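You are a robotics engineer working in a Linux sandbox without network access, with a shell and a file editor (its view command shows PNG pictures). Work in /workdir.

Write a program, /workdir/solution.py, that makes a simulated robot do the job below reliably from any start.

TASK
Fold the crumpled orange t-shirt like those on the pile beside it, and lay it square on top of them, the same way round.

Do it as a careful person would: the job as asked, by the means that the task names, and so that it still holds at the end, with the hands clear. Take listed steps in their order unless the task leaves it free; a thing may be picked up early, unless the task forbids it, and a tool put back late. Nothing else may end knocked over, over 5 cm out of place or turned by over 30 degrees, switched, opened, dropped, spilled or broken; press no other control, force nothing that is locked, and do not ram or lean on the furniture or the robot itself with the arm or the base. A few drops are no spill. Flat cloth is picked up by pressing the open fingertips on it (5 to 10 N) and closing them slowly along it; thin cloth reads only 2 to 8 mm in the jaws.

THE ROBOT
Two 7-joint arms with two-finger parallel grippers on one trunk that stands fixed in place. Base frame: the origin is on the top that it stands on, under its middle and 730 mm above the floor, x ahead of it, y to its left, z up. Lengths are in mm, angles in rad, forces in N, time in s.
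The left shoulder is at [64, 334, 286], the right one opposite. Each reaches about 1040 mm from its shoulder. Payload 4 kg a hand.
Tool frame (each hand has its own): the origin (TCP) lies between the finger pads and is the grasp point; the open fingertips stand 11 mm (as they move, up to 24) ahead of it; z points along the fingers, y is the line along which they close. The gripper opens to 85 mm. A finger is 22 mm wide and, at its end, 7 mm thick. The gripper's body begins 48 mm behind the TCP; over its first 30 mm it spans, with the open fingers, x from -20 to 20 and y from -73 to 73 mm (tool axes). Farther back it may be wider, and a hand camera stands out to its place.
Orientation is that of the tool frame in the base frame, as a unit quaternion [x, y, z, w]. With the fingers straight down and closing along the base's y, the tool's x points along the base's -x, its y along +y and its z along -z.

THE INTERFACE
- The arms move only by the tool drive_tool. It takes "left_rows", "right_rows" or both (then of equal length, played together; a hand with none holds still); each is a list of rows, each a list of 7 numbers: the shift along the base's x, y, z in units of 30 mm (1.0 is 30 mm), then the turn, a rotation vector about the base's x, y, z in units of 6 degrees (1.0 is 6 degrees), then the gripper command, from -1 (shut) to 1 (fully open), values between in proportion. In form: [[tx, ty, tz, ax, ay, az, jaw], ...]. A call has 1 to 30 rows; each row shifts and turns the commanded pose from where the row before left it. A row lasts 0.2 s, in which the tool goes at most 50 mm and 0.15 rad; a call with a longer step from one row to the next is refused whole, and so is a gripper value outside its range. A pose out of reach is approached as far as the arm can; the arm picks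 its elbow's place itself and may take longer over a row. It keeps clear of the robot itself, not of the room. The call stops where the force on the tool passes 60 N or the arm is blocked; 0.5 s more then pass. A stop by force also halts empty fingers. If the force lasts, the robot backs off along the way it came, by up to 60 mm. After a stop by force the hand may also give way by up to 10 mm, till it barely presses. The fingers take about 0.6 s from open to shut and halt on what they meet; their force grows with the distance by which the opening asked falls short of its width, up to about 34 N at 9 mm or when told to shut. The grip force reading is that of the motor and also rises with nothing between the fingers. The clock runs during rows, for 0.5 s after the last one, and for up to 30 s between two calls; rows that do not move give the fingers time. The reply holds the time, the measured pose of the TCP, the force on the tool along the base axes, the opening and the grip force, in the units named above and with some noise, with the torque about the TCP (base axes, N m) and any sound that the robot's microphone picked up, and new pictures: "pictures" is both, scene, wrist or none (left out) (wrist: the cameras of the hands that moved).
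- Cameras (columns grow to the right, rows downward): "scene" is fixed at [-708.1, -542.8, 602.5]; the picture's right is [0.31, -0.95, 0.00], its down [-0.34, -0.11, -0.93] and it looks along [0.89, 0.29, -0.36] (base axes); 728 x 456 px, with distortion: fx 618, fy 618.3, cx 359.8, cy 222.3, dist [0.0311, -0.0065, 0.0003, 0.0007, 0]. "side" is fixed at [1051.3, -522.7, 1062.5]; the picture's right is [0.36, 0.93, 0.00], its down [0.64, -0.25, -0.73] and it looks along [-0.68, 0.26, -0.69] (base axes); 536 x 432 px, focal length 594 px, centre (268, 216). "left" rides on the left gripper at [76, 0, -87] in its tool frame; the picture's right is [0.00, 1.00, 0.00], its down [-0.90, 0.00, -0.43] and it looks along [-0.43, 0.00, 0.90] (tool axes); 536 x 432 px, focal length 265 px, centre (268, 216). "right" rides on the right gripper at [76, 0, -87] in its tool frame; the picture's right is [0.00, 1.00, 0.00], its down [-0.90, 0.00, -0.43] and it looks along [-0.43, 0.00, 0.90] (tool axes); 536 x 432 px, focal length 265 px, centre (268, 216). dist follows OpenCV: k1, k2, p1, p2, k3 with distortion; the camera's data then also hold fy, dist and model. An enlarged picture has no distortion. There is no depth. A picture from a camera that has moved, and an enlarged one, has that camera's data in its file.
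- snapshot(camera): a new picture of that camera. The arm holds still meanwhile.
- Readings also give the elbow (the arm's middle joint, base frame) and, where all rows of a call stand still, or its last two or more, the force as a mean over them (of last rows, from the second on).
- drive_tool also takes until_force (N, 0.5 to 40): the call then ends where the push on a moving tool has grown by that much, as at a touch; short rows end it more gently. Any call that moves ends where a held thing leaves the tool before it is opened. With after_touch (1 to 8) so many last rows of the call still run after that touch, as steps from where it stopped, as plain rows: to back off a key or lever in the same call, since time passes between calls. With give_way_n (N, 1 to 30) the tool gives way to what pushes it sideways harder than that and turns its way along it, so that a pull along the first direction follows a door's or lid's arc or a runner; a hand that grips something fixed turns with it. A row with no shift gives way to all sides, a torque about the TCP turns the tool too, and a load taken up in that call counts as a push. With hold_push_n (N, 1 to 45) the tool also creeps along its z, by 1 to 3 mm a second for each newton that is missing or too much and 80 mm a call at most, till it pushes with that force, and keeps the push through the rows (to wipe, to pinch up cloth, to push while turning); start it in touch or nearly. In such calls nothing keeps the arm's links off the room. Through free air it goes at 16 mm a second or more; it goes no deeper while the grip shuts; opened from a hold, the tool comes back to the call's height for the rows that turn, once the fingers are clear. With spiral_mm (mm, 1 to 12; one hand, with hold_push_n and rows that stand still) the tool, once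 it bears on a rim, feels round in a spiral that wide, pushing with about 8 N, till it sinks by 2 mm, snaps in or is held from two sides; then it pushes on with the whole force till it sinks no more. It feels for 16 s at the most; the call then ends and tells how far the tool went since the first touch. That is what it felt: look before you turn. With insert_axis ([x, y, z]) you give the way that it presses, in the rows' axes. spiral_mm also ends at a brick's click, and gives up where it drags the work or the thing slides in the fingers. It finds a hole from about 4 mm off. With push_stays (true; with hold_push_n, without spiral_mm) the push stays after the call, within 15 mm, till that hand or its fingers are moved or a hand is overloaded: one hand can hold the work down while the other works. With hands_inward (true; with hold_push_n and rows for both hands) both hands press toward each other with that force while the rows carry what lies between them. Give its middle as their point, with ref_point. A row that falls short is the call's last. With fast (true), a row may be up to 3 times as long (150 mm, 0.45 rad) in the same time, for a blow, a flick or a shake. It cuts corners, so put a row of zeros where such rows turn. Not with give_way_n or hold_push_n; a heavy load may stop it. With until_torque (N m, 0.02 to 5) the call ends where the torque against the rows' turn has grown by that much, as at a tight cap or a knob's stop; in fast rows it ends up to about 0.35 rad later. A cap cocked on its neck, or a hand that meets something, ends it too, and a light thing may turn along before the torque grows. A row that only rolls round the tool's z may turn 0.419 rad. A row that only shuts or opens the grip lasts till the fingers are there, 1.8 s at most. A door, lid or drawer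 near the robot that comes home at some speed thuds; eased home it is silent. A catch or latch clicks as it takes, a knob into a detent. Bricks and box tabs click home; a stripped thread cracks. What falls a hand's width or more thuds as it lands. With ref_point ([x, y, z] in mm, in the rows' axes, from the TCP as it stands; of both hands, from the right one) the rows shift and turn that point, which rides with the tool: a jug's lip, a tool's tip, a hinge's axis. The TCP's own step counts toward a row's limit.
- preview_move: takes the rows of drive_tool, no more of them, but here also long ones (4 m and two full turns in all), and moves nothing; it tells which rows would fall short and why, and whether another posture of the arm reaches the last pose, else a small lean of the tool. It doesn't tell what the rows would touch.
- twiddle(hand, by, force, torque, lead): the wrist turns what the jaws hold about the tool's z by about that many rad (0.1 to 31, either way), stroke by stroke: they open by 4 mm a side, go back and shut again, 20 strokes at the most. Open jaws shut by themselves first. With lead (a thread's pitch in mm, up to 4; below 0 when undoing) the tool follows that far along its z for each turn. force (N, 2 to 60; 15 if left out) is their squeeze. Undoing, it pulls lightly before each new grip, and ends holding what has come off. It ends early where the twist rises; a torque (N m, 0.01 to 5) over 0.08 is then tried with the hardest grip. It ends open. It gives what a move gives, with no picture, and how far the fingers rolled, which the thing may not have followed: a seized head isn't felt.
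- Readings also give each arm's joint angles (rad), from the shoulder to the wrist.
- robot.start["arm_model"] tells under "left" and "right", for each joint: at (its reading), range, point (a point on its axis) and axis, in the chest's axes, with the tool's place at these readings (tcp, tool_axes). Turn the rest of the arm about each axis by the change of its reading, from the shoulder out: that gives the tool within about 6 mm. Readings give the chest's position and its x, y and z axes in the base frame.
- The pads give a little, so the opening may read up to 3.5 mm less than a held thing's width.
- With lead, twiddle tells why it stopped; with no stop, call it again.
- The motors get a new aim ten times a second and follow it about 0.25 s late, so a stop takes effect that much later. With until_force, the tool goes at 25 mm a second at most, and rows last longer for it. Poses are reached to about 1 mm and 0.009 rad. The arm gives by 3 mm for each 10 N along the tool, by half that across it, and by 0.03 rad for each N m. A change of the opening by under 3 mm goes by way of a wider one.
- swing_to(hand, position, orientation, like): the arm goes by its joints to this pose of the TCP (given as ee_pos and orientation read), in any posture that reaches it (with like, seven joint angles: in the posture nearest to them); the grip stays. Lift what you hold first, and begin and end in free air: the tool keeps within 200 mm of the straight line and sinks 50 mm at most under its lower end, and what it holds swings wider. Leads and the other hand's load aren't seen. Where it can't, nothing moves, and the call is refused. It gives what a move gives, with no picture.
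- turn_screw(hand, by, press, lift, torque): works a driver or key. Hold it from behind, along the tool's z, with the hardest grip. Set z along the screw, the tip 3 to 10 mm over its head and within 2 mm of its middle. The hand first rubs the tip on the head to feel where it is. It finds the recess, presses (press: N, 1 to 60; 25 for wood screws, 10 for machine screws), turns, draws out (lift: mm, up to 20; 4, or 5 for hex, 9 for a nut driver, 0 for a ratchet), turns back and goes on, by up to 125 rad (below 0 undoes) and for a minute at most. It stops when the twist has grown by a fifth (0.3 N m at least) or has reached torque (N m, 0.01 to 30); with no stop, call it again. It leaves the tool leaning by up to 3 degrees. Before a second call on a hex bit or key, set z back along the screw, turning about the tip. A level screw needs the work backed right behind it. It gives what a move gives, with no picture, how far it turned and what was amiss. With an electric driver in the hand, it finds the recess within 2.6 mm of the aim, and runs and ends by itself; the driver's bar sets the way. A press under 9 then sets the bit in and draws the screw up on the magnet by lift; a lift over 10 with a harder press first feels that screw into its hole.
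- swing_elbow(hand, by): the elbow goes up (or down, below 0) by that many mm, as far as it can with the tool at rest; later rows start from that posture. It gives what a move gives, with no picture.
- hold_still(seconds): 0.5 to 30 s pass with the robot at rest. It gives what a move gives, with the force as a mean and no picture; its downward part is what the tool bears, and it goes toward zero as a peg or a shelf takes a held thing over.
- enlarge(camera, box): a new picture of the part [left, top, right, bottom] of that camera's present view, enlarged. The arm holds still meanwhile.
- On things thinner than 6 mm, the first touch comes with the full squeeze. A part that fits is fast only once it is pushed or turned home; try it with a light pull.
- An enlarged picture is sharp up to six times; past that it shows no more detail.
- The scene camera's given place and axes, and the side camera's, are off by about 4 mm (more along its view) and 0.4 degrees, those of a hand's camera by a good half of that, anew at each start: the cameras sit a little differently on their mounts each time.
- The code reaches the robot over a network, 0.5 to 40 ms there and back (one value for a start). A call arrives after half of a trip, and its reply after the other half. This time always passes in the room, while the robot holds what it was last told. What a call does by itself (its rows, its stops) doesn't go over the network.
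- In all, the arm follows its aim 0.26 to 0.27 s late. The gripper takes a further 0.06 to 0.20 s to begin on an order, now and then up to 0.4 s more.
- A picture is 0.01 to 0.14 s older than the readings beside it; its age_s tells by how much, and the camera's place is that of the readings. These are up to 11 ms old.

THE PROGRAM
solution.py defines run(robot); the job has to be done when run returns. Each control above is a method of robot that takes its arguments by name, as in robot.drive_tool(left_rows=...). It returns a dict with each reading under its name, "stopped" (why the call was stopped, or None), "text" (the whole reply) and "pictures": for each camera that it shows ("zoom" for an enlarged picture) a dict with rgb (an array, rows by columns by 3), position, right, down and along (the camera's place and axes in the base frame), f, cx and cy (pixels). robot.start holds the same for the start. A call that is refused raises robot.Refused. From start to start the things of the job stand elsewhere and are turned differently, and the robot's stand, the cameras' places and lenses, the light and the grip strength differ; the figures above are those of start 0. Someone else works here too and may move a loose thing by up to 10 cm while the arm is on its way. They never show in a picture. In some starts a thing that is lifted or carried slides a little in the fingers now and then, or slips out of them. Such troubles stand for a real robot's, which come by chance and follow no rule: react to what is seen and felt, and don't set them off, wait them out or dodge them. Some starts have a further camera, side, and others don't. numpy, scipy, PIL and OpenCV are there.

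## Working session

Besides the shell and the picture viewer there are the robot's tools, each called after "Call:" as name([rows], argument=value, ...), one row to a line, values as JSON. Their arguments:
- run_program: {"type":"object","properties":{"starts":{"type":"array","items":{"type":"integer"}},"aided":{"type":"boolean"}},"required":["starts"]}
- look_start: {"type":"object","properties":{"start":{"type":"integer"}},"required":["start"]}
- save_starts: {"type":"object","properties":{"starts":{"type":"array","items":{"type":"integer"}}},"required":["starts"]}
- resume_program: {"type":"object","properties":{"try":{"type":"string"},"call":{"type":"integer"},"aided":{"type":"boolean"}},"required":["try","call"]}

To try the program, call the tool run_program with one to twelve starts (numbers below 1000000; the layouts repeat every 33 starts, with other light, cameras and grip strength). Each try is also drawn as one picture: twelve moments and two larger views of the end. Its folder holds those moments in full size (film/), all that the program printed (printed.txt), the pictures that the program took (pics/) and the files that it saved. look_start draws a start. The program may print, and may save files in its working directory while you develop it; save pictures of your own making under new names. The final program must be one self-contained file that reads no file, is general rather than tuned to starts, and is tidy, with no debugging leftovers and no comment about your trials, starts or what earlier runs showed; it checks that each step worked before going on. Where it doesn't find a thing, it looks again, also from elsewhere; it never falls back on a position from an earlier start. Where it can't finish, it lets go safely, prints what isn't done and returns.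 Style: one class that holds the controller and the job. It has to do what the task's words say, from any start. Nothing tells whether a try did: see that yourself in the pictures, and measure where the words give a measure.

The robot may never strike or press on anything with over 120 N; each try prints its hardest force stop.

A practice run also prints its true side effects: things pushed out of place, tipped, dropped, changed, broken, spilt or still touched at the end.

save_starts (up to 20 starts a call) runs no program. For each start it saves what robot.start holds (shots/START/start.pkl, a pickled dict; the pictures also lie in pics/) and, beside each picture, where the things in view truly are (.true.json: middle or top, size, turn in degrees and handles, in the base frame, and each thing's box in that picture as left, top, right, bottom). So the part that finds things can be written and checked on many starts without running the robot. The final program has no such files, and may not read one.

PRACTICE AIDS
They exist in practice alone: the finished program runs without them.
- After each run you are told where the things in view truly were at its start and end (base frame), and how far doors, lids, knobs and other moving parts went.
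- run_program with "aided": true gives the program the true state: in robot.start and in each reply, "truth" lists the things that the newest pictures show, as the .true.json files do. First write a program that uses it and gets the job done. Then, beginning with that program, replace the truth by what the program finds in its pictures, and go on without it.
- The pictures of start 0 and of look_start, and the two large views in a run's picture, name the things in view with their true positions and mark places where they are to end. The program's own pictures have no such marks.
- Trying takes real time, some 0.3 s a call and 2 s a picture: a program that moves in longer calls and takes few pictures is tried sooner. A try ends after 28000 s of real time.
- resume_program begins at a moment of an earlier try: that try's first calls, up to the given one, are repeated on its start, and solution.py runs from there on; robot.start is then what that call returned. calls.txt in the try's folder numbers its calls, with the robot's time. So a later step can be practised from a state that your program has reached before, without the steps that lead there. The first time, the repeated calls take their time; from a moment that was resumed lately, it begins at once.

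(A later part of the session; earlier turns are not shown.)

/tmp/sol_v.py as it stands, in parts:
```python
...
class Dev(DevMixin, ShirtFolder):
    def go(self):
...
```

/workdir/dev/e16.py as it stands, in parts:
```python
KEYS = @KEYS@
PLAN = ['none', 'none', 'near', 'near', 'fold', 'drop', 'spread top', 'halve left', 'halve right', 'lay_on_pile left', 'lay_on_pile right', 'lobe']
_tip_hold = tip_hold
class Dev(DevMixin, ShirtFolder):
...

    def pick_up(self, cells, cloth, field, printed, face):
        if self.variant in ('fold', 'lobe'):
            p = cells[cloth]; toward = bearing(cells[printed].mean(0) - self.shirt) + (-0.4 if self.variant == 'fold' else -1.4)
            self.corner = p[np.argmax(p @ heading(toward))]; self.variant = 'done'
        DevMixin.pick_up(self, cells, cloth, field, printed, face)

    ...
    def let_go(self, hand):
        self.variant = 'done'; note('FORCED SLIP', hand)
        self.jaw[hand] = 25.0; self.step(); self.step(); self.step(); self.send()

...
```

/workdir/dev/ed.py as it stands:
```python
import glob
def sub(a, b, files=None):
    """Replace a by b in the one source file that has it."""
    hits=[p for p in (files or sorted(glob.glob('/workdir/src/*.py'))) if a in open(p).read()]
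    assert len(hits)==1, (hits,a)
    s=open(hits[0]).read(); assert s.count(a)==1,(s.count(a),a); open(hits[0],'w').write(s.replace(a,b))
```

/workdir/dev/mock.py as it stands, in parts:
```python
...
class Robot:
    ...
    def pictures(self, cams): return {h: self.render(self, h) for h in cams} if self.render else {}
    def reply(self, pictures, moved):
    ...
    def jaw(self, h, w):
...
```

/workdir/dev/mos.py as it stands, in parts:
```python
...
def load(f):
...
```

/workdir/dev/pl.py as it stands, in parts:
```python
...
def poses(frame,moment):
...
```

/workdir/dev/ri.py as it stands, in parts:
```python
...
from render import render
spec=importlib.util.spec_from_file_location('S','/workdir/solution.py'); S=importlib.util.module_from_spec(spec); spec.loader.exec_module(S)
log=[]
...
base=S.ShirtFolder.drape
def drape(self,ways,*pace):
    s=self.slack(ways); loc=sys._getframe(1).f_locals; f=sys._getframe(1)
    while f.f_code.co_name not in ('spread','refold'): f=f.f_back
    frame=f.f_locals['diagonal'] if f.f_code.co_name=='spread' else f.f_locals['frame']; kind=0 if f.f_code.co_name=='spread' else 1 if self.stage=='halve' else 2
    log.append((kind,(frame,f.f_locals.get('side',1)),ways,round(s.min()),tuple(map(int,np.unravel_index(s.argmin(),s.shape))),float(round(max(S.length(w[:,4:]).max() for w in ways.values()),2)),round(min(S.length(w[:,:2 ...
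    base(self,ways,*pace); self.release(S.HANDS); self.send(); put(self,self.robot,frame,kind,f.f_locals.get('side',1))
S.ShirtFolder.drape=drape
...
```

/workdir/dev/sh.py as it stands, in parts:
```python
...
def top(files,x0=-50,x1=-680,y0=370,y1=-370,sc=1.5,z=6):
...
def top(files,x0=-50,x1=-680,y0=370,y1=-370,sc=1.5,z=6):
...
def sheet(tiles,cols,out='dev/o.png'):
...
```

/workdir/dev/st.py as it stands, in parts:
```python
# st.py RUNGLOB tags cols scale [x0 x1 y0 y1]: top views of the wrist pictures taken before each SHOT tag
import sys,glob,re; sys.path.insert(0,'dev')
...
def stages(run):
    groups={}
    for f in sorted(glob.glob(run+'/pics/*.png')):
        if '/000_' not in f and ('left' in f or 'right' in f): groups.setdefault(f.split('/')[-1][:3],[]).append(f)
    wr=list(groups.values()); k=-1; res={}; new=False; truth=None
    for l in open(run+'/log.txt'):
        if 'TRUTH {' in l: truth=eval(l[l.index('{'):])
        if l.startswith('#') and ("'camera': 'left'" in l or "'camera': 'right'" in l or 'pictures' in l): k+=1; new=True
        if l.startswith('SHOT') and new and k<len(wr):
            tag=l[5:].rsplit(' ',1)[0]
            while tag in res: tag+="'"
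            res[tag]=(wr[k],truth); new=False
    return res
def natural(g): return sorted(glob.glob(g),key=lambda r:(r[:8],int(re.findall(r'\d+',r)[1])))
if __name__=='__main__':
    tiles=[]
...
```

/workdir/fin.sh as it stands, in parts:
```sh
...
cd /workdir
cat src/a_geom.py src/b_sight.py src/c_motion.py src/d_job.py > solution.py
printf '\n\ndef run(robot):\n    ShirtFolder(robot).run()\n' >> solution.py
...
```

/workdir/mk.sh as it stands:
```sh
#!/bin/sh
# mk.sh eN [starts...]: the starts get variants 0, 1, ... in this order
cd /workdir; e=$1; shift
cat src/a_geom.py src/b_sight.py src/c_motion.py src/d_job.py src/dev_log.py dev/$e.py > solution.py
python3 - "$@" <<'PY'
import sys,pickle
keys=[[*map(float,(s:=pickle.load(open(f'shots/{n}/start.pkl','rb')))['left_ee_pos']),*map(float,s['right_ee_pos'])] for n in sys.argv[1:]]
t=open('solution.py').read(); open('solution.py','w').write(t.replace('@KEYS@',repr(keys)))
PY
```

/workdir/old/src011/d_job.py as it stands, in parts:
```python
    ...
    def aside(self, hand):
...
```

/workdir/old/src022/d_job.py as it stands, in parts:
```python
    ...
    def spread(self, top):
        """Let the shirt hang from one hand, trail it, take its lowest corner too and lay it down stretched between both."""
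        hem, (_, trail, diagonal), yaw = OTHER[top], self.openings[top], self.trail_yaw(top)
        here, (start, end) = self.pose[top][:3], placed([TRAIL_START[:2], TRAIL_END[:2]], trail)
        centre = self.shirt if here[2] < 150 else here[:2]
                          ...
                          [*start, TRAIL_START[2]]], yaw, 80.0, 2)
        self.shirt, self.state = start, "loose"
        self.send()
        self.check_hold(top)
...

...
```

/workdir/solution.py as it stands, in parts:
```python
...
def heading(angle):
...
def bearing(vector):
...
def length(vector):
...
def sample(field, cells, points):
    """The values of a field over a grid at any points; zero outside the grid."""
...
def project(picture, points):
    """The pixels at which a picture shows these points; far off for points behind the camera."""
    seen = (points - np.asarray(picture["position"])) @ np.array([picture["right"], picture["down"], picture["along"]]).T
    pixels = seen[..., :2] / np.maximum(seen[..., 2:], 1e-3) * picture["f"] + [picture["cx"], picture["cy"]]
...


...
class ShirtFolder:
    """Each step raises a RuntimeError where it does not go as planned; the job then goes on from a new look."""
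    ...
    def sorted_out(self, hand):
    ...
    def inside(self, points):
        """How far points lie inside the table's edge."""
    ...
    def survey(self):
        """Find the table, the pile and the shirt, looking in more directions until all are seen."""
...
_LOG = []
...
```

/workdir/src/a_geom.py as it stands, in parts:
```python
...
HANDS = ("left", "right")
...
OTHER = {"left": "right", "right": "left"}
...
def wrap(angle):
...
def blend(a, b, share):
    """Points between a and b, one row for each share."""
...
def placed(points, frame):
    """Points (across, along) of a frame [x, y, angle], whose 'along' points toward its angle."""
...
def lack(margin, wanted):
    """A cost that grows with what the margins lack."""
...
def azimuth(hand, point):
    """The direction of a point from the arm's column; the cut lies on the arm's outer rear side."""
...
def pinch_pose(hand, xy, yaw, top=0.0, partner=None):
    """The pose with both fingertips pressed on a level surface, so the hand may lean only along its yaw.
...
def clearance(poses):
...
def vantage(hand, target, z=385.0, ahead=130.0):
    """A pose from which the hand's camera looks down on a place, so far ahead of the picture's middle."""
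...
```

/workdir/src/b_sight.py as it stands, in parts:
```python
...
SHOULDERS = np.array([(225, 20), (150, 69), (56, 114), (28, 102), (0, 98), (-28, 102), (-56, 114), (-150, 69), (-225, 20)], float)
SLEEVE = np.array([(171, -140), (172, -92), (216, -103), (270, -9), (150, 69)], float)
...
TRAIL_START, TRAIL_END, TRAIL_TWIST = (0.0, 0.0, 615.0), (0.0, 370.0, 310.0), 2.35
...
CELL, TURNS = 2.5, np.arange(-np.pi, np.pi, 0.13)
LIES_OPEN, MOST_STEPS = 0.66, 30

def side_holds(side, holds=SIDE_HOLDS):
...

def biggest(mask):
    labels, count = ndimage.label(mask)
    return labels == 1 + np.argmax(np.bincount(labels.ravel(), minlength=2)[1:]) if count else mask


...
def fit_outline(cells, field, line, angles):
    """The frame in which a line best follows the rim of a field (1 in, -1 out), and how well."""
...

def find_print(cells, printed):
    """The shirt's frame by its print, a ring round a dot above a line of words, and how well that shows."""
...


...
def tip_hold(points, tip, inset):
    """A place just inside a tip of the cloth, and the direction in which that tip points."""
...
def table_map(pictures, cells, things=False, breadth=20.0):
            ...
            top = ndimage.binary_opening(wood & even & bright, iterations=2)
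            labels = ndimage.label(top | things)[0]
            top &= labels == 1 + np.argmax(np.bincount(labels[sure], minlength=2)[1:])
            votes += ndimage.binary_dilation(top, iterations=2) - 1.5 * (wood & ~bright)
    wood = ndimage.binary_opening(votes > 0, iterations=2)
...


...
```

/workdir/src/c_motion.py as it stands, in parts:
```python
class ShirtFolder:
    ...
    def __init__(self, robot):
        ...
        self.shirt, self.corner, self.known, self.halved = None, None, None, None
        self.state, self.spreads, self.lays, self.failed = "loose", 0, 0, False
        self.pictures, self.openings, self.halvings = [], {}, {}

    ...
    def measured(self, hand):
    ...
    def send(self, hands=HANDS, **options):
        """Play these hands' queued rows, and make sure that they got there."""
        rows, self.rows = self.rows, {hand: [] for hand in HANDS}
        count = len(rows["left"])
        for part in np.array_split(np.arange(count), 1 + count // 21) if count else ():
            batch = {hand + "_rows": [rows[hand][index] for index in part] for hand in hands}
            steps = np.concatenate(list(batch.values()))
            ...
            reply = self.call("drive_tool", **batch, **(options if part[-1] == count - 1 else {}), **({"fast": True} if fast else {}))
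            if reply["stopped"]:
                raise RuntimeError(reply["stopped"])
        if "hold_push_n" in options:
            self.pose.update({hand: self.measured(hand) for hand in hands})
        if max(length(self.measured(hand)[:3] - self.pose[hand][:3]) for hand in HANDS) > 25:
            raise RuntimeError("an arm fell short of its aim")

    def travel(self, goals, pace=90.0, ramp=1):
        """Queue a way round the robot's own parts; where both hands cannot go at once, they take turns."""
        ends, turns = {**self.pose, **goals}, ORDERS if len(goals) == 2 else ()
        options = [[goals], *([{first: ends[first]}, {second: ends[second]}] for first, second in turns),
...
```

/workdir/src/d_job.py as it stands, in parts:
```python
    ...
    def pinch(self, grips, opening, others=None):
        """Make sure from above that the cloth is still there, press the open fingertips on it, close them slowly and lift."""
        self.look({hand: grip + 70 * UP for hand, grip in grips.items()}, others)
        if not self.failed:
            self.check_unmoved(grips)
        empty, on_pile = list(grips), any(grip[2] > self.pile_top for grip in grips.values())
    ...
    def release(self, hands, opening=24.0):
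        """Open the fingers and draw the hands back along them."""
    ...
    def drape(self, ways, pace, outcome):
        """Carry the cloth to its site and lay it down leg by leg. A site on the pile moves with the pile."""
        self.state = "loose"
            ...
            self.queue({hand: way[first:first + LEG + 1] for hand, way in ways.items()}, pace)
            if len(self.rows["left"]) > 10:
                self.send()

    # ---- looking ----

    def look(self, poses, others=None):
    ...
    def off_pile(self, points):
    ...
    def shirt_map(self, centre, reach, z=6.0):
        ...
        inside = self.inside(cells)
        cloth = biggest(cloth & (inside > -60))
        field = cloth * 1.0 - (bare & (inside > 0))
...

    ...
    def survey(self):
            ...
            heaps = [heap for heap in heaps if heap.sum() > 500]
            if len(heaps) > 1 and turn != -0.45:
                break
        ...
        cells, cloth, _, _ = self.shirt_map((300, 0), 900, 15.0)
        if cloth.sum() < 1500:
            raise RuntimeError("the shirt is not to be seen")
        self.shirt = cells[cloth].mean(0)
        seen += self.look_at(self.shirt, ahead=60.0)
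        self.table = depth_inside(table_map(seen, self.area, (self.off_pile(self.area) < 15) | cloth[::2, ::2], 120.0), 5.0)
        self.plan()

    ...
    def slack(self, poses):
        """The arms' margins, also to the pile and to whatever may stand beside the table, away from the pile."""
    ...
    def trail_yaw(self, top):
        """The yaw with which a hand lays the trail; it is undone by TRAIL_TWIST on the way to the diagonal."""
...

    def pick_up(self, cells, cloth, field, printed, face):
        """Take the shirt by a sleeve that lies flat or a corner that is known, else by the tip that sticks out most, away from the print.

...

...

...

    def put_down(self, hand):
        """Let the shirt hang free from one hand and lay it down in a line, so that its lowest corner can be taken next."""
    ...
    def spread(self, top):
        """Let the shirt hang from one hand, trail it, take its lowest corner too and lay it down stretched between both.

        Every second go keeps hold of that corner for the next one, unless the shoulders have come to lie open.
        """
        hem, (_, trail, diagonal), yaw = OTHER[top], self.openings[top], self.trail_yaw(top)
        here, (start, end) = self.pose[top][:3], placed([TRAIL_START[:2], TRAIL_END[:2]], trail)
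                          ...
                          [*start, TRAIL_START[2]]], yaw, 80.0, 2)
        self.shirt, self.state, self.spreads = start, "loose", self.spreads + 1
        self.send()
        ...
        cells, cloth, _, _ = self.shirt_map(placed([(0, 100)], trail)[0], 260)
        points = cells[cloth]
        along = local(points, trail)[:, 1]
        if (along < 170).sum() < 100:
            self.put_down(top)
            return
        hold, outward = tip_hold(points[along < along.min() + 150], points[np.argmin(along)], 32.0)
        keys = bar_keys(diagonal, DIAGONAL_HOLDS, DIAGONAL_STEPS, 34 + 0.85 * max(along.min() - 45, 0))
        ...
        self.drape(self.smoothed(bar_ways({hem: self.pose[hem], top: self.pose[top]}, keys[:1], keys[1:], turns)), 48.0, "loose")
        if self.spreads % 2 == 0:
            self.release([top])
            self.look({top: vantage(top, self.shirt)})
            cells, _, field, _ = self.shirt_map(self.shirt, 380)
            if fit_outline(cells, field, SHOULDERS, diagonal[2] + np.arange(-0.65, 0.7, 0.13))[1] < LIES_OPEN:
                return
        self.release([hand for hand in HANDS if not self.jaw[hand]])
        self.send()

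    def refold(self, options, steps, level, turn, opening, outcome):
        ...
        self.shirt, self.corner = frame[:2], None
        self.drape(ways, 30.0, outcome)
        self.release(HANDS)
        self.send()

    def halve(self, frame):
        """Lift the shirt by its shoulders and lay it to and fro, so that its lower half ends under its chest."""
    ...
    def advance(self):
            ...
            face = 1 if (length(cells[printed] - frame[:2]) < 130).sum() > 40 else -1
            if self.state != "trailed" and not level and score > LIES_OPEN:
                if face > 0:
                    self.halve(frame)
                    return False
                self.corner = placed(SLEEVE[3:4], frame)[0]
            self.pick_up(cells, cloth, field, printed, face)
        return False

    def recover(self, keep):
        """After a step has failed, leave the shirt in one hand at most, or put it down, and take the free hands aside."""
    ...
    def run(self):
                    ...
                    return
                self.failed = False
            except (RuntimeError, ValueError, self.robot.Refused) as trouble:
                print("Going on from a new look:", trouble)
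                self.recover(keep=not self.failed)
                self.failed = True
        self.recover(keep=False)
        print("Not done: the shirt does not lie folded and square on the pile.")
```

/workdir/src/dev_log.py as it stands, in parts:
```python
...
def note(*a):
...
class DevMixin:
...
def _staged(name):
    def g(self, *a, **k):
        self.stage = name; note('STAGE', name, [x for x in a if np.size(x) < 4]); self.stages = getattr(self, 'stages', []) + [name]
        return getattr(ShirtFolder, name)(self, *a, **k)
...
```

```bash
cd /workdir; cat dev/mos.py | head -20; cat > dev/sv.py <<'E'
"""sv.py RUNS [first picture number]: replay the survey on saved pictures."""
import sys,re,glob,importlib.util; sys.path.insert(0,'dev')
import numpy as np,cv2
from mos import load
from st import natural,sheet,top
spec=importlib.util.spec_from_file_location('S','/workdir/solution.py'); S=importlib.util.module_from_spec(spec); spec.loader.exec_module(S)
import io; S._LOG[:]=[io.StringIO()]
from scipy import ndimage
def pose_of(p):
    y=np.array(p['right'],float); al=np.array(p['along'],float); dn=np.array(p['down'],float); a=S.CAMERA_PITCH
    z=np.cos(a)*al-np.sin(a)*dn; x=np.cross(y,z); tcp=np.array(p['position'])-76*x+87*z
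    lean=np.arccos(np.clip(-z[2],-1,1))*S.heading(S.bearing(z)); xx=S.Rotation.from_rotvec([-lean[1],lean[0],0]).apply(x)
    return np.array([*tcp,S.bearing(xx),*lean])
class R(S.ShirtFolder):
    def __init__(s,run,first=1):
        g={}
        for f in glob.glob(run+'/pics/*.png'):
            n,c=f.split('/')[-1][:-4].split('_')
            if c in S.HANDS and int(n)>=first: g.setdefault(int(n),{})[c]=f
        s.groups=[g[k] for k in sorted(g)]; s.used=[]
        s.take_bearings=lambda:None
        class Rb: start={}
        S.ShirtFolder.__init__(s,Rb)
    def swing(s,*a): pass
    def plan(s): pass
    def look(s,poses,others=None):
        g=s.groups.pop(0); s.reply['pictures']={h:load(f[:-4]) for h,f in g.items()}
        s.pose={h:pose_of(p) for h,p in s.reply['pictures'].items()}
        if len(poses)==1: poses=[min(S.HANDS,key=lambda h:S.length(s.pose[h][:3]-list(poses.values())[0][:3]))]
        s.used+=[g[h] for h in poses]; s.pictures=[s.sorted_out(h) for h in poses]; return s.pictures
    def shirt_map(s,*a):
        s.last=r=super().shirt_map(*a); cells,cloth,field,_=r
        rim=ndimage.binary_dilation(cloth,iterations=14)&~ndimage.binary_dilation(cloth,iterations=3)
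        s.info='area %d rim %.2f inside %.0f at %s'%(cloth.sum(),(field[rim]<0).mean() if rim.any() else 0,s.inside(cells[cloth]).mean(),cells[cloth].mean(0).round()); return r
def one(a):
    run,first=a; f=R(run,first); f.info=''
    try: f.survey(); e=''
    except (RuntimeError,IndexError) as x: e=repr(x)
    a=top(f.used,x0=900,x1=-400,y0=800,y1=-800,sc=5,z=0); m=S.sample(f.table,f.area,np.stack(np.meshgrid(np.arange(900,-400,-5.),np.arange(800,-800,-5.),indexing='ij'),-1))>0
    cv2.drawContours(a,cv2.findContours(m.astype(np.uint8),0,1)[0],-1,(0,255,0),1); cv2.putText(a,run[5:],(4,16),0,.5,(0,255,0),1)
    if f.shirt is not None: cv2.circle(a,(int((800-f.shirt[1])/5),int((900-f.shirt[0])/5)),4,(0,0,255),-1)
    return '%s (%d) views %d %s %s'%(run[5:],int(run[14:])%33,len(f.used),f.info,e),a
if __name__=='__main__':
    from multiprocessing import Pool
    jobs=[(r,int(g.partition(':')[2] or 1)) for g in sys.argv[1].split(',') for r in natural('runs/'+g.partition(':')[0])]
    res=Pool(4).map(one,jobs)
    for t,_ in res: print(t)
    sheet([a for _,a in res],6)
E
nproc; time python3 dev/sv.py '025_*,025_start182:157,025_start182:141,025_start182:122,025_start182:96,022_*,020_*'
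```

```text
import sys,json,glob,numpy as np,cv2
sys.path.insert(0,'dev')
from geo import *
def load(f):
    p={k:(np.array(v) if isinstance(v,list) else v) for k,v in json.load(open(f+'.json')).items()}
    p['rgb']=cv2.imread(f+'.png')[:,:,::-1].copy(); return p
if __name__=='__main__':
  X,Y=np.meshgrid(np.arange(1100,-1000,-4.),np.arange(1000,-1000,-4.),indexing='ij')
  P=np.dstack([X,Y,0*X]); out=[]
  for s in sys.argv[1:]:
    st=[];W=[]
    for f in sorted(glob.glob(f'runs/005_start{s}/pics/00[5-9]*.png')):
        p=load(f[:-4]); uv,z=proj(p,P)
        ok=(z>1)&(uv[...,0]>0)&(uv[...,0]<535)&(uv[...,1]>0)&((uv[...,1]<250)|((abs(uv[...,0]-268)<85)&(uv[...,1]<330)))
        st.append(np.where(ok[...,None],ortho(p,P),np.nan))
    a=np.nan_to_num(np.nanmedian(st,0)).astype(np.uint8)
    for v in range(-1000,1100,200):
        cv2.line(a,(0,(1100-v)//4),(500,(1100-v)//4),(0,160,0) if v else (255,0,0),1); cv2.line(a,((1000-v)//4,0),((1000-v)//4,525),(0,160,0) if v else (255,0,0),1)
    for y in (330,-330): cv2.circle(a,((1000-y)//4,(1100-60)//4),12,(0,0,255),2); cv2.circle(a,((1000-y)//4,(1100-60)//4),180,(0,0,255),1)
    cv2.putText(a,s,(5,25),0,1,(255,255,0),2); out.append(a)
2
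025_start172 (7) views 14 area 5101 rim 1.00 inside 213 at [187. 169.] 
025_start173 (8) views 7 area 5386 rim 1.00 inside 217 at [371. -71.] 
025_start176 (11) views 7 area 5274 rim 1.00 inside 232 at [448. -98.] 
025_start178 (13) views 7 area 5210 rim 0.99 inside 162 at [ 599. -497.] 
025_start182 (17) views 7 area 5120 rim 0.64 inside 47 at [ 238. -338.] 
025_start183 (18) views 7 area 5427 rim 0.94 inside 208 at [268. -88.] 
025_start185 (20) views 7 area 5360 rim 1.00 inside 243 at [337. -78.] 
025_start186 (21) views 7 area 5567 rim 0.95 inside 208 at [ 260. -109.] 
025_start188 (23) views 7 area 5177 rim 1.00 inside 198 at [356. 314.] 
025_start205 (7) views 11 area 5153 rim 1.00 inside 228 at [188. 167.] 
025_start238 (7) views 14 area 4977 rim 1.00 inside 213 at [187. 169.] 
025_start271 (7) views 12 area 4938 rim 1.00 inside 211 at [188. 170.] 
025_start182 (17) views 9 area 3876 rim 0.19 inside -38 at [ 46. 687.] 
025_start182 (17) views 9 area 3885 rim 0.21 inside -38 at [ 46. 686.] 
025_start182 (17) views 9 area 2163 rim 0.12 inside -41 at [130. 600.] 
025_start182 (17) views 9  RuntimeError('the pile is not to be seen')
022_start160 (28) views 7 area 5345 rim 1.00 inside 247 at [319. -88.] 
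022_start161 (29) views 7 area 5155 rim 1.00 inside 191 at [ 429. -405.] 
022_start162 (30) views 7 area 5475 rim 0.90 inside 222 at [227. -64.] 
022_start163 (31) views 7 area 5169 rim 1.00 inside 185 at [ 401. -116.] 
022_start164 (32) views 7 area 5336 rim 1.00 inside 214 at [ 364. -105.] 
022_start165 (0) views 7 area 5162 rim 0.86 inside 191 at [ 158. -150.] 
022_start166 (1) views 7 area 5204 rim 1.00 inside 230 at [488. 443.] 
022_start167 (2) views 7 area 5224 rim 0.94 inside 219 at [253. -24.] 
022_start168 (3) views 7 area 5331 rim 1.00 inside 227 at [ 565. -442.] 
022_start169 (4) views 7 area 5552 rim 1.00 inside 227 at [ 350. -104.] 
022_start170 (5) views 7 area 5324 rim 1.00 inside 213 at [ 367. -123.] 
022_start171 (6) views 7 area 5616 rim 0.92 inside 223 at [236. -42.] 
real	0m29.272s
user	0m52.736s
sys	0m3.477s
```

View /workdir/dev/o.png

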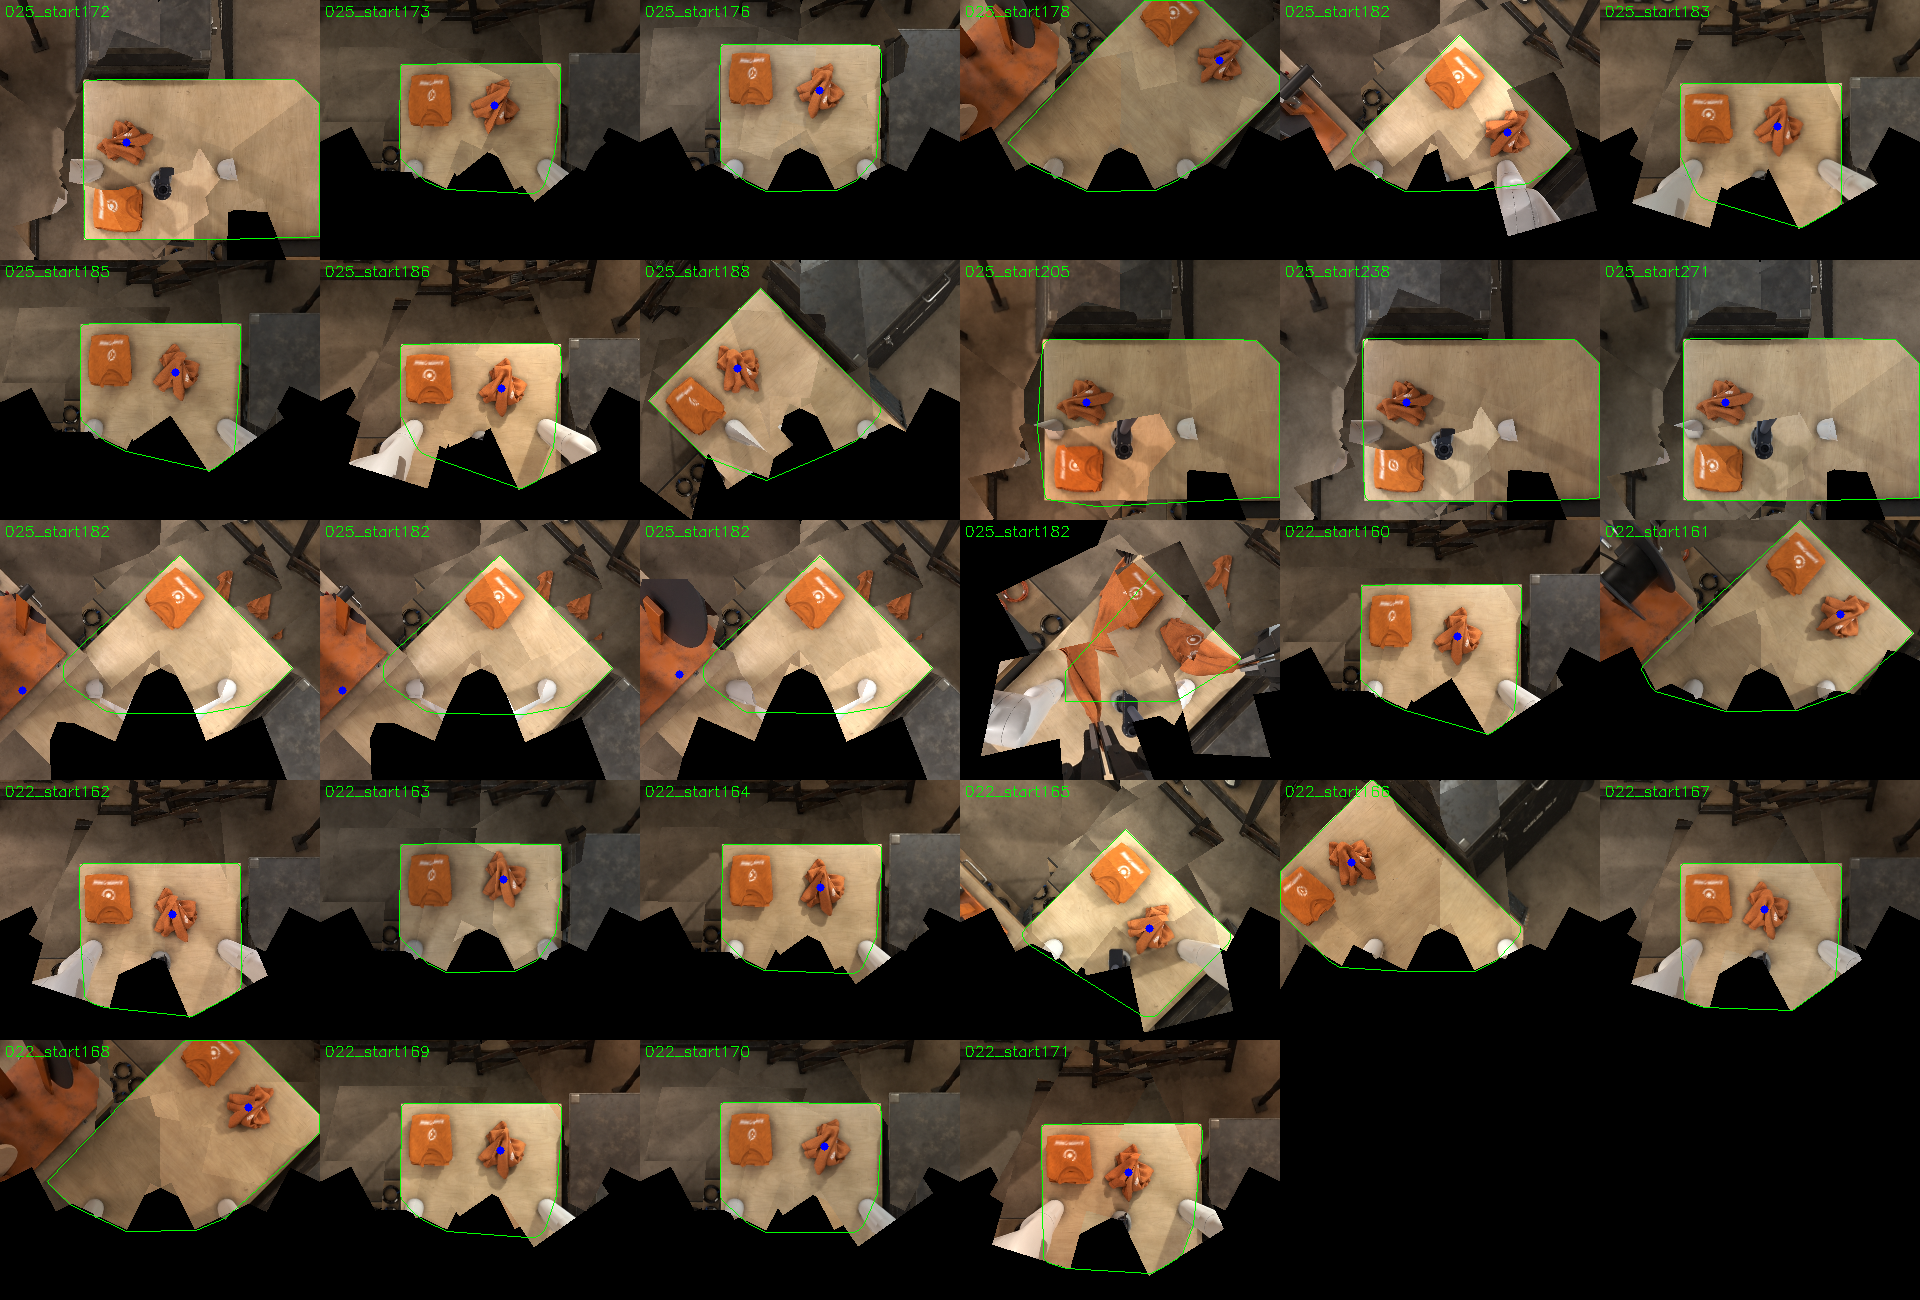

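```bash
cd /workdir; for f in runs/02[0-5]*/log.txt runs/01[89]*/log.txt; do awk '/STAGE pick_up/{f=1} f&&/fit_outline/{print} /tip_hold/{if(f)exit}' $f; done | sed 's/.*float64(//; s/))//' | sort -n | awk '{printf "%.2f ",$1}'; echo; cp -r src old/src025; python3 - <<'E'
import sys; sys.path.insert(0,'dev')
from ed import sub
D=['src/d_job.py']
# send
sub('''        count = len(rows["left"])
        for part in np.array_split(np.arange(count), 1 + count // 21) if count else ():
''','''        count, short, pushed = len(rows["left"]), False, "hold_push_n" in options
        for part in np.array_split(np.arange(count), 1 + count // 21) if count else ():
''')
sub('''            if reply["stopped"]:
                raise RuntimeError(reply["stopped"])
        if "hold_push_n" in options:
            self.pose.update({hand: self.measured(hand) for hand in hands})
        if max(length(self.measured(hand)[:3] - self.pose[hand][:3]) for hand in HANDS) > 25:
            raise RuntimeError("an arm fell short of its aim")
''','''            if reply["stopped"]:
                raise RuntimeError(reply["stopped"])
            short = "out of reach" in reply["text"]
            if short:
                break
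        if not pushed and max(length(self.measured(hand)[:3] - self.pose[hand][:3]) for hand in HANDS) > 25:
            raise RuntimeError("an arm fell short of its aim")
        if short or pushed:
            self.pose.update({hand: self.measured(hand) for hand in hands})
''')
# blobs on the table
sub('''def biggest(mask):
    labels, count = ndimage.label(mask)
    return labels == 1 + np.argmax(np.bincount(labels.ravel(), minlength=2)[1:]) if count else mask
''','''def biggest(mask, within=True):
    """The connected part of a mask that has the most cells within another."""
    labels = ndimage.label(mask)[0]
    return labels == 1 + np.argmax(np.bincount(labels[mask & within], minlength=2)[1:])
''')
sub('''            labels = ndimage.label(top | things)[0]
            top &= labels == 1 + np.argmax(np.bincount(labels[sure], minlength=2)[1:])
''','''            top &= biggest(top | things, sure)
''')
sub('cloth = biggest(cloth & (inside > -60))','cloth = biggest(cloth & (inside > -60), inside > 0)')
sub('''        if cloth.sum() < 1500:
            raise RuntimeError("the shirt is not to be seen")''','''        if (self.inside(cells[cloth]) > 0).sum() < 1500:
            raise RuntimeError("the shirt is not to be seen")''')
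sub('if len(heaps) > 1 and turn != -0.45:','if len(heaps) > 1 and turn != -0.45 and not self.failures:')
sub('''        if cloth.sum() < 1500:
            self.openings = {}
            raise RuntimeError("the shirt is not where it was")
        points = cells[cloth]
''','''        points = cells[cloth]
        only_pile = self.state != "laid" and (self.off_pile(points) > 30).sum() < 200
        if only_pile or (self.inside(points) > 0).sum() < 1500:
            self.openings = {}
            raise RuntimeError("the shirt is not where it was")
''')
# no kept hem
sub('''        """Let the shirt hang from one hand, trail it, take its lowest corner too and lay it down stretched between both.

        Every second go keeps hold of that corner for the next one, unless the shoulders have come to lie open.
        """
''','''        """Let the shirt hang from one hand, trail it, take its lowest corner too and lay it down stretched between both."""
''')
sub('self.shirt, self.state, self.spreads = start, "loose", self.spreads + 1','self.shirt, self.state = start, "loose"')
sub('''        if self.spreads % 2 == 0:
            self.release([top])
            self.look({top: vantage(top, self.shirt)})
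            cells, _, field, _ = self.shirt_map(self.shirt, 380)
            if fit_outline(cells, field, SHOULDERS, diagonal[2] + np.arange(-0.65, 0.7, 0.13))[1] < LIES_OPEN:
                return
        self.release([hand for hand in HANDS if not self.jaw[hand]])
        self.send()
''','')
sub('''        self.drape(ways, 30.0, outcome)
        self.release(HANDS)
        self.send()
''','''        self.drape(ways, 30.0, outcome)
''')
sub('''            if len(self.rows["left"]) > 10:
                self.send()
''','''            if len(self.rows["left"]) > 10:
                self.send()
        self.release(HANDS)
        self.send()
''')
sub('"""Carry the cloth to its site and lay it down leg by leg. A site','"""Carry the cloth to its site, lay it down leg by leg and let go. A site')
sub('self.state, self.spreads, self.lays, self.failed = "loose", 0, 0, False','self.state, self.lays, self.failures = "loose", 0, 0')
sub('        if not self.failed:\n            self.check_unmoved','        if not self.failures:\n            self.check_unmoved')
sub('''                self.failed = False
''','''                self.failures = 0
''')
sub('''                self.recover(keep=not self.failed)
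                self.failed = True
''','''                self.failures += 1
                if self.failures == MOST_FAILURES:
                    break
                self.recover(keep=self.failures == 1)
''')
sub('LIES_OPEN, MOST_STEPS = 0.66, 30','LIES_OPEN, LIES_FLAT, MOST_STEPS, MOST_FAILURES = 0.66, 0.72, 30, 6')
# pick up
s=open('src/d_job.py').read(); a=s.index('    def pick_up('); b=s.index('    def put_down(')
s=s[:a]+'''    def pick_up(self, cells, cloth, printed, sleeves):
        """Take the shirt by a sleeve or a corner that is known, else by the tip that sticks out most, away from the print.

        sleeves: the side and the frame of those that lie flat, the best first.
        One that lies the other way up than the diagonal needs it is taken with half a turn of the hand.
        """
        points, level, twist = cells[cloth & (self.off_pile(cells) > 30)], 0.0, -TRAIL_TWIST
        for side, frame in sleeves[:1]:
            self.corner, twist = placed(SLEEVE[3:4] * (side, 1), frame)[0], twist + np.pi * (side > 0)
        if len(points) < 200:
            hold, outward, level = self.pile[:2], self.pile[2], self.pile_top + 12
        else:
            middle = blend(self.shirt, np.vstack([self.shirt, cells[printed]]).mean(0), 0.3)
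            away = length(points - middle) + 3 * np.minimum(self.inside(points) - 10, 0)
            if self.corner is not None:
                away -= 3 * np.maximum(length(points - self.corner) - 40, 0)
            hold, outward = tip_hold(cells[cloth], points[np.argmax(away)], 16.0)

        def grip(hand, place=hold):
            yaw = outward + twist + self.trail_yaw(hand) - self.openings[hand][1][2]
            return pinch_pose(hand, place, azimuth(hand, hold) + np.clip(wrap(yaw - azimuth(hand, hold)), -2.75, 2.75), level)

        top = min(HANDS, key=lambda hand: self.openings[hand][0] + 10 * lack(self.slack({hand: grip(hand)}), 25) + 6000 * length(grip(hand)[4:]) ** 2)
        places = np.vstack([hold, cells[ndimage.binary_erosion(cloth, iterations=3) & (length(cells - hold) < 50)]])
        place = places[np.argmin(length(places - hold) + 4 * np.maximum(5 - clearance({top: grip(top, places)}), 0))]
        self.corner = None
        self.pinch({top: grip(top, place)}, 40.0, {OTHER[top]: self.aside(OTHER[top])})

'''+s[b:]
open('src/d_job.py','w').write(s)
sub('''            if self.state != "trailed" and not level and score > LIES_OPEN:
                if face > 0:
                    self.halve(frame)
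                    return False
                self.corner = placed(SLEEVE[3:4], frame)[0]
            self.pick_up(cells, cloth, field, printed, face)
''','''            lies_open = self.state != "trailed" and not level and score > LIES_OPEN
            if lies_open and face > 0:
                self.halve(frame)
            else:
                sleeves = flat_sleeve(cells, field, -face) + [(1, frame)] * int(lies_open) + flat_sleeve(cells, field, face)
                self.pick_up(cells, cloth, printed, sleeves)
''')
sub('''def find_print(''','''def flat_sleeve(cells, field, side):
    """A list that holds the side and the frame of this side's sleeve if it lies flat, and else nothing."""
    frame, score = fit_outline(cells, field, side_holds(side, SLEEVE), TURNS)
    return [(side, frame)] if score > LIES_FLAT else []


def find_print(''')
E
diff -r old/src025 src | head -5
```

```text
0.45 0.46 0.50 0.55 0.56 0.56 0.57 0.57 0.57 0.57 0.57 0.58 0.58 0.58 0.58 0.58 0.58 0.58 0.58 0.58 0.58 0.58 0.58 0.58 0.58 0.59 0.59 0.59 0.59 0.59 0.59 0.59 0.59 0.59 0.59 0.59 0.59 0.59 0.59 0.59 0.59 0.59 0.59 0.59 0.59 0.59 0.60 0.60 0.60 0.60 0.60 0.60 0.60 0.60 0.60 0.60 0.60 0.60 0.60 0.60 0.60 0.60 0.60 0.60 0.60 0.60 0.60 0.60 0.60 0.60 0.60 0.60 0.60 0.60 0.61 0.61 0.61 0.61 0.61 0.61 0.61 0.61 0.61 0.61 0.61 0.61 0.61 0.62 0.62 0.62 0.62 0.62 0.68 0.69 
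diff -r old/src025/b_sight.py src/b_sight.py
24c24
< LIES_OPEN, MOST_STEPS = 0.66, 30
---
> LIES_OPEN, LIES_FLAT, MOST_STEPS, MOST_FAILURES = 0.66, 0.72, 30, 6
```

```bash
cd /workdir; sed -i 's/= 0.66, 0.72, 30, 6/= 0.66, 0.74, 30, 6/' src/b_sight.py; python3 - <<'E'
s=open('dev/e16.py').read()
s=s.replace("PLAN = ['none', 'none', 'near', 'near', 'fold', 'drop', 'spread top', 'halve left', 'halve right', 'lay_on_pile left', 'lay_on_pile right', 'lobe']",
"PLAN = ['none', 'none', 'fold', 'lobe', 'spread top', 'spread hem', 'halve left', 'halve right', 'halve both', 'lay_on_pile left', 'lay_on_pile right', 'lay_on_pile both']")
s=s.replace("def pick_up(self, cells, cloth, field, printed, face):","def pick_up(self, cells, cloth, printed, sleeves):").replace("DevMixin.pick_up(self, cells, cloth, field, printed, face)","note('sleeves', sleeves); DevMixin.pick_up(self, cells, cloth, printed, sleeves)")
s=s.replace("self.jaw[hand] = 25.0;","self.jaw.update(dict.fromkeys(HANDS if hand == 'both' else [hand], 25.0));")
open('dev/e16.py','w').write(s)
s=open('src/dev_log.py').read()
s=s.replace("[x for x in a if np.size(x) < 4]","[x for x in a if not isinstance(x, list) and np.size(x) < 4]")
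open('src/dev_log.py','w').write(s)
s=open('dev/ri.py').read()
s=s.replace("base(self,ways,*pace); self.release(S.HANDS); self.send(); put","base(self,ways,*pace); put")
open('dev/ri.py','w').write(s)
E
./mk.sh e14; time python3 dev/ri.py 7 4 0 2>&1 | cut -c1-400; python3 dev/sv.py '025_start182,025_start182:157,025_start182:122,025_start178,025_start172'
```

```text
['pick_up', 'spread', 'halve', 'lay_on_pile']
start 7: t=103 awake=68 calls=38 wall=24 {} [(43, (24, 69), 0.29, 148), (39, (54, 70), 0.08, 189), (1, (34, 17), 0.9, 76)]
['pick_up', 'spread', 'halve', 'lay_on_pile']
start 4: t=94 awake=66 calls=35 wall=12 {(1, 23): -24, (2, 23): -23} [(10, (24, 23), 0.53, 136), (29, (63, 61), 0.08, 198), (26, (12, 43), 0.64, 257)]
['pick_up', 'spread', 'halve', 'lay_on_pile']
start 0: t=93 awake=66 calls=36 wall=13 {} [(22, (24, 23), 0.61, 64), (24, (45, 70), 0.56, 132), (30, (64, 19), 0.6, 224)]
025_start182 (17) views 7 area 5120 rim 0.64 inside 47 at [ 238. -338.] 
025_start182 (17) views 8 area 3876 rim 0.19 inside -38 at [ 46. 687.] RuntimeError('the shirt is not to be seen')
025_start182 (17) views 8 area 1 rim 0.00 inside -59 at [-48. 752.] RuntimeError('the shirt is not to be seen')
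025_start178 (13) views 7 area 5210 rim 0.99 inside 162 at [ 599. -497.] 
025_start172 (7) views 14 area 5101 rim 1.00 inside 213 at [187. 169.] 
real	0m50.536s
user	0m48.480s
sys	0m1.079s
```

Call:
save_starts(starts=[304,337,190,191,192,193,194,195,196,197,199,201])

```text
shots/304: start.pkl, pics/000_scene.true.json, pics/000_right.true.json, pics/000_left.true.json, pics/000_side.true.json
shots/337: start.pkl, pics/000_scene.true.json, pics/000_right.true.json, pics/000_left.true.json, pics/000_side.true.json
shots/190: start.pkl, pics/000_scene.true.json, pics/000_right.true.json, pics/000_left.true.json, pics/000_side.true.json
shots/191: start.pkl, pics/000_scene.true.json, pics/000_right.true.json, pics/000_left.true.json, pics/000_side.true.json
shots/192: start.pkl, pics/000_scene.true.json, pics/000_right.true.json, pics/000_left.true.json, pics/000_side.true.json
shots/193: start.pkl, pics/000_scene.true.json, pics/000_right.true.json, pics/000_left.true.json, pics/000_side.true.json
shots/194: start.pkl, pics/000_scene.true.json, pics/000_right.true.json, pics/000_left.true.json, pics/000_side.true.json
shots/195: start.pkl, pics/000_scene.true.json, pics/000_right.true.json, pics/000_left.true.json, pics/000_side.true.json
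shots/196: start.pkl, pics/000_scene.true.json, pics/000_right.true.json, pics/000_left.true.json, pics/000_side.true.json
shots/197: start.pkl, pics/000_scene.true.json, pics/000_right.true.json, pics/000_left.true.json, pics/000_side.true.json
shots/199: start.pkl, pics/000_scene.true.json, pics/000_right.true.json, pics/000_left.true.json, pics/000_side.true.json
shots/201: start.pkl, pics/000_scene.true.json, pics/000_right.true.json, pics/000_left.true.json, pics/000_side.true.json
```

```bash
cd /workdir; ./mk.sh e16 304 337 190 191 192 193 194 195 196 197 199 201; python3 -c "import solution; print(len(solution.KEYS))"; cp -r src old/src026
```

```text
12
```

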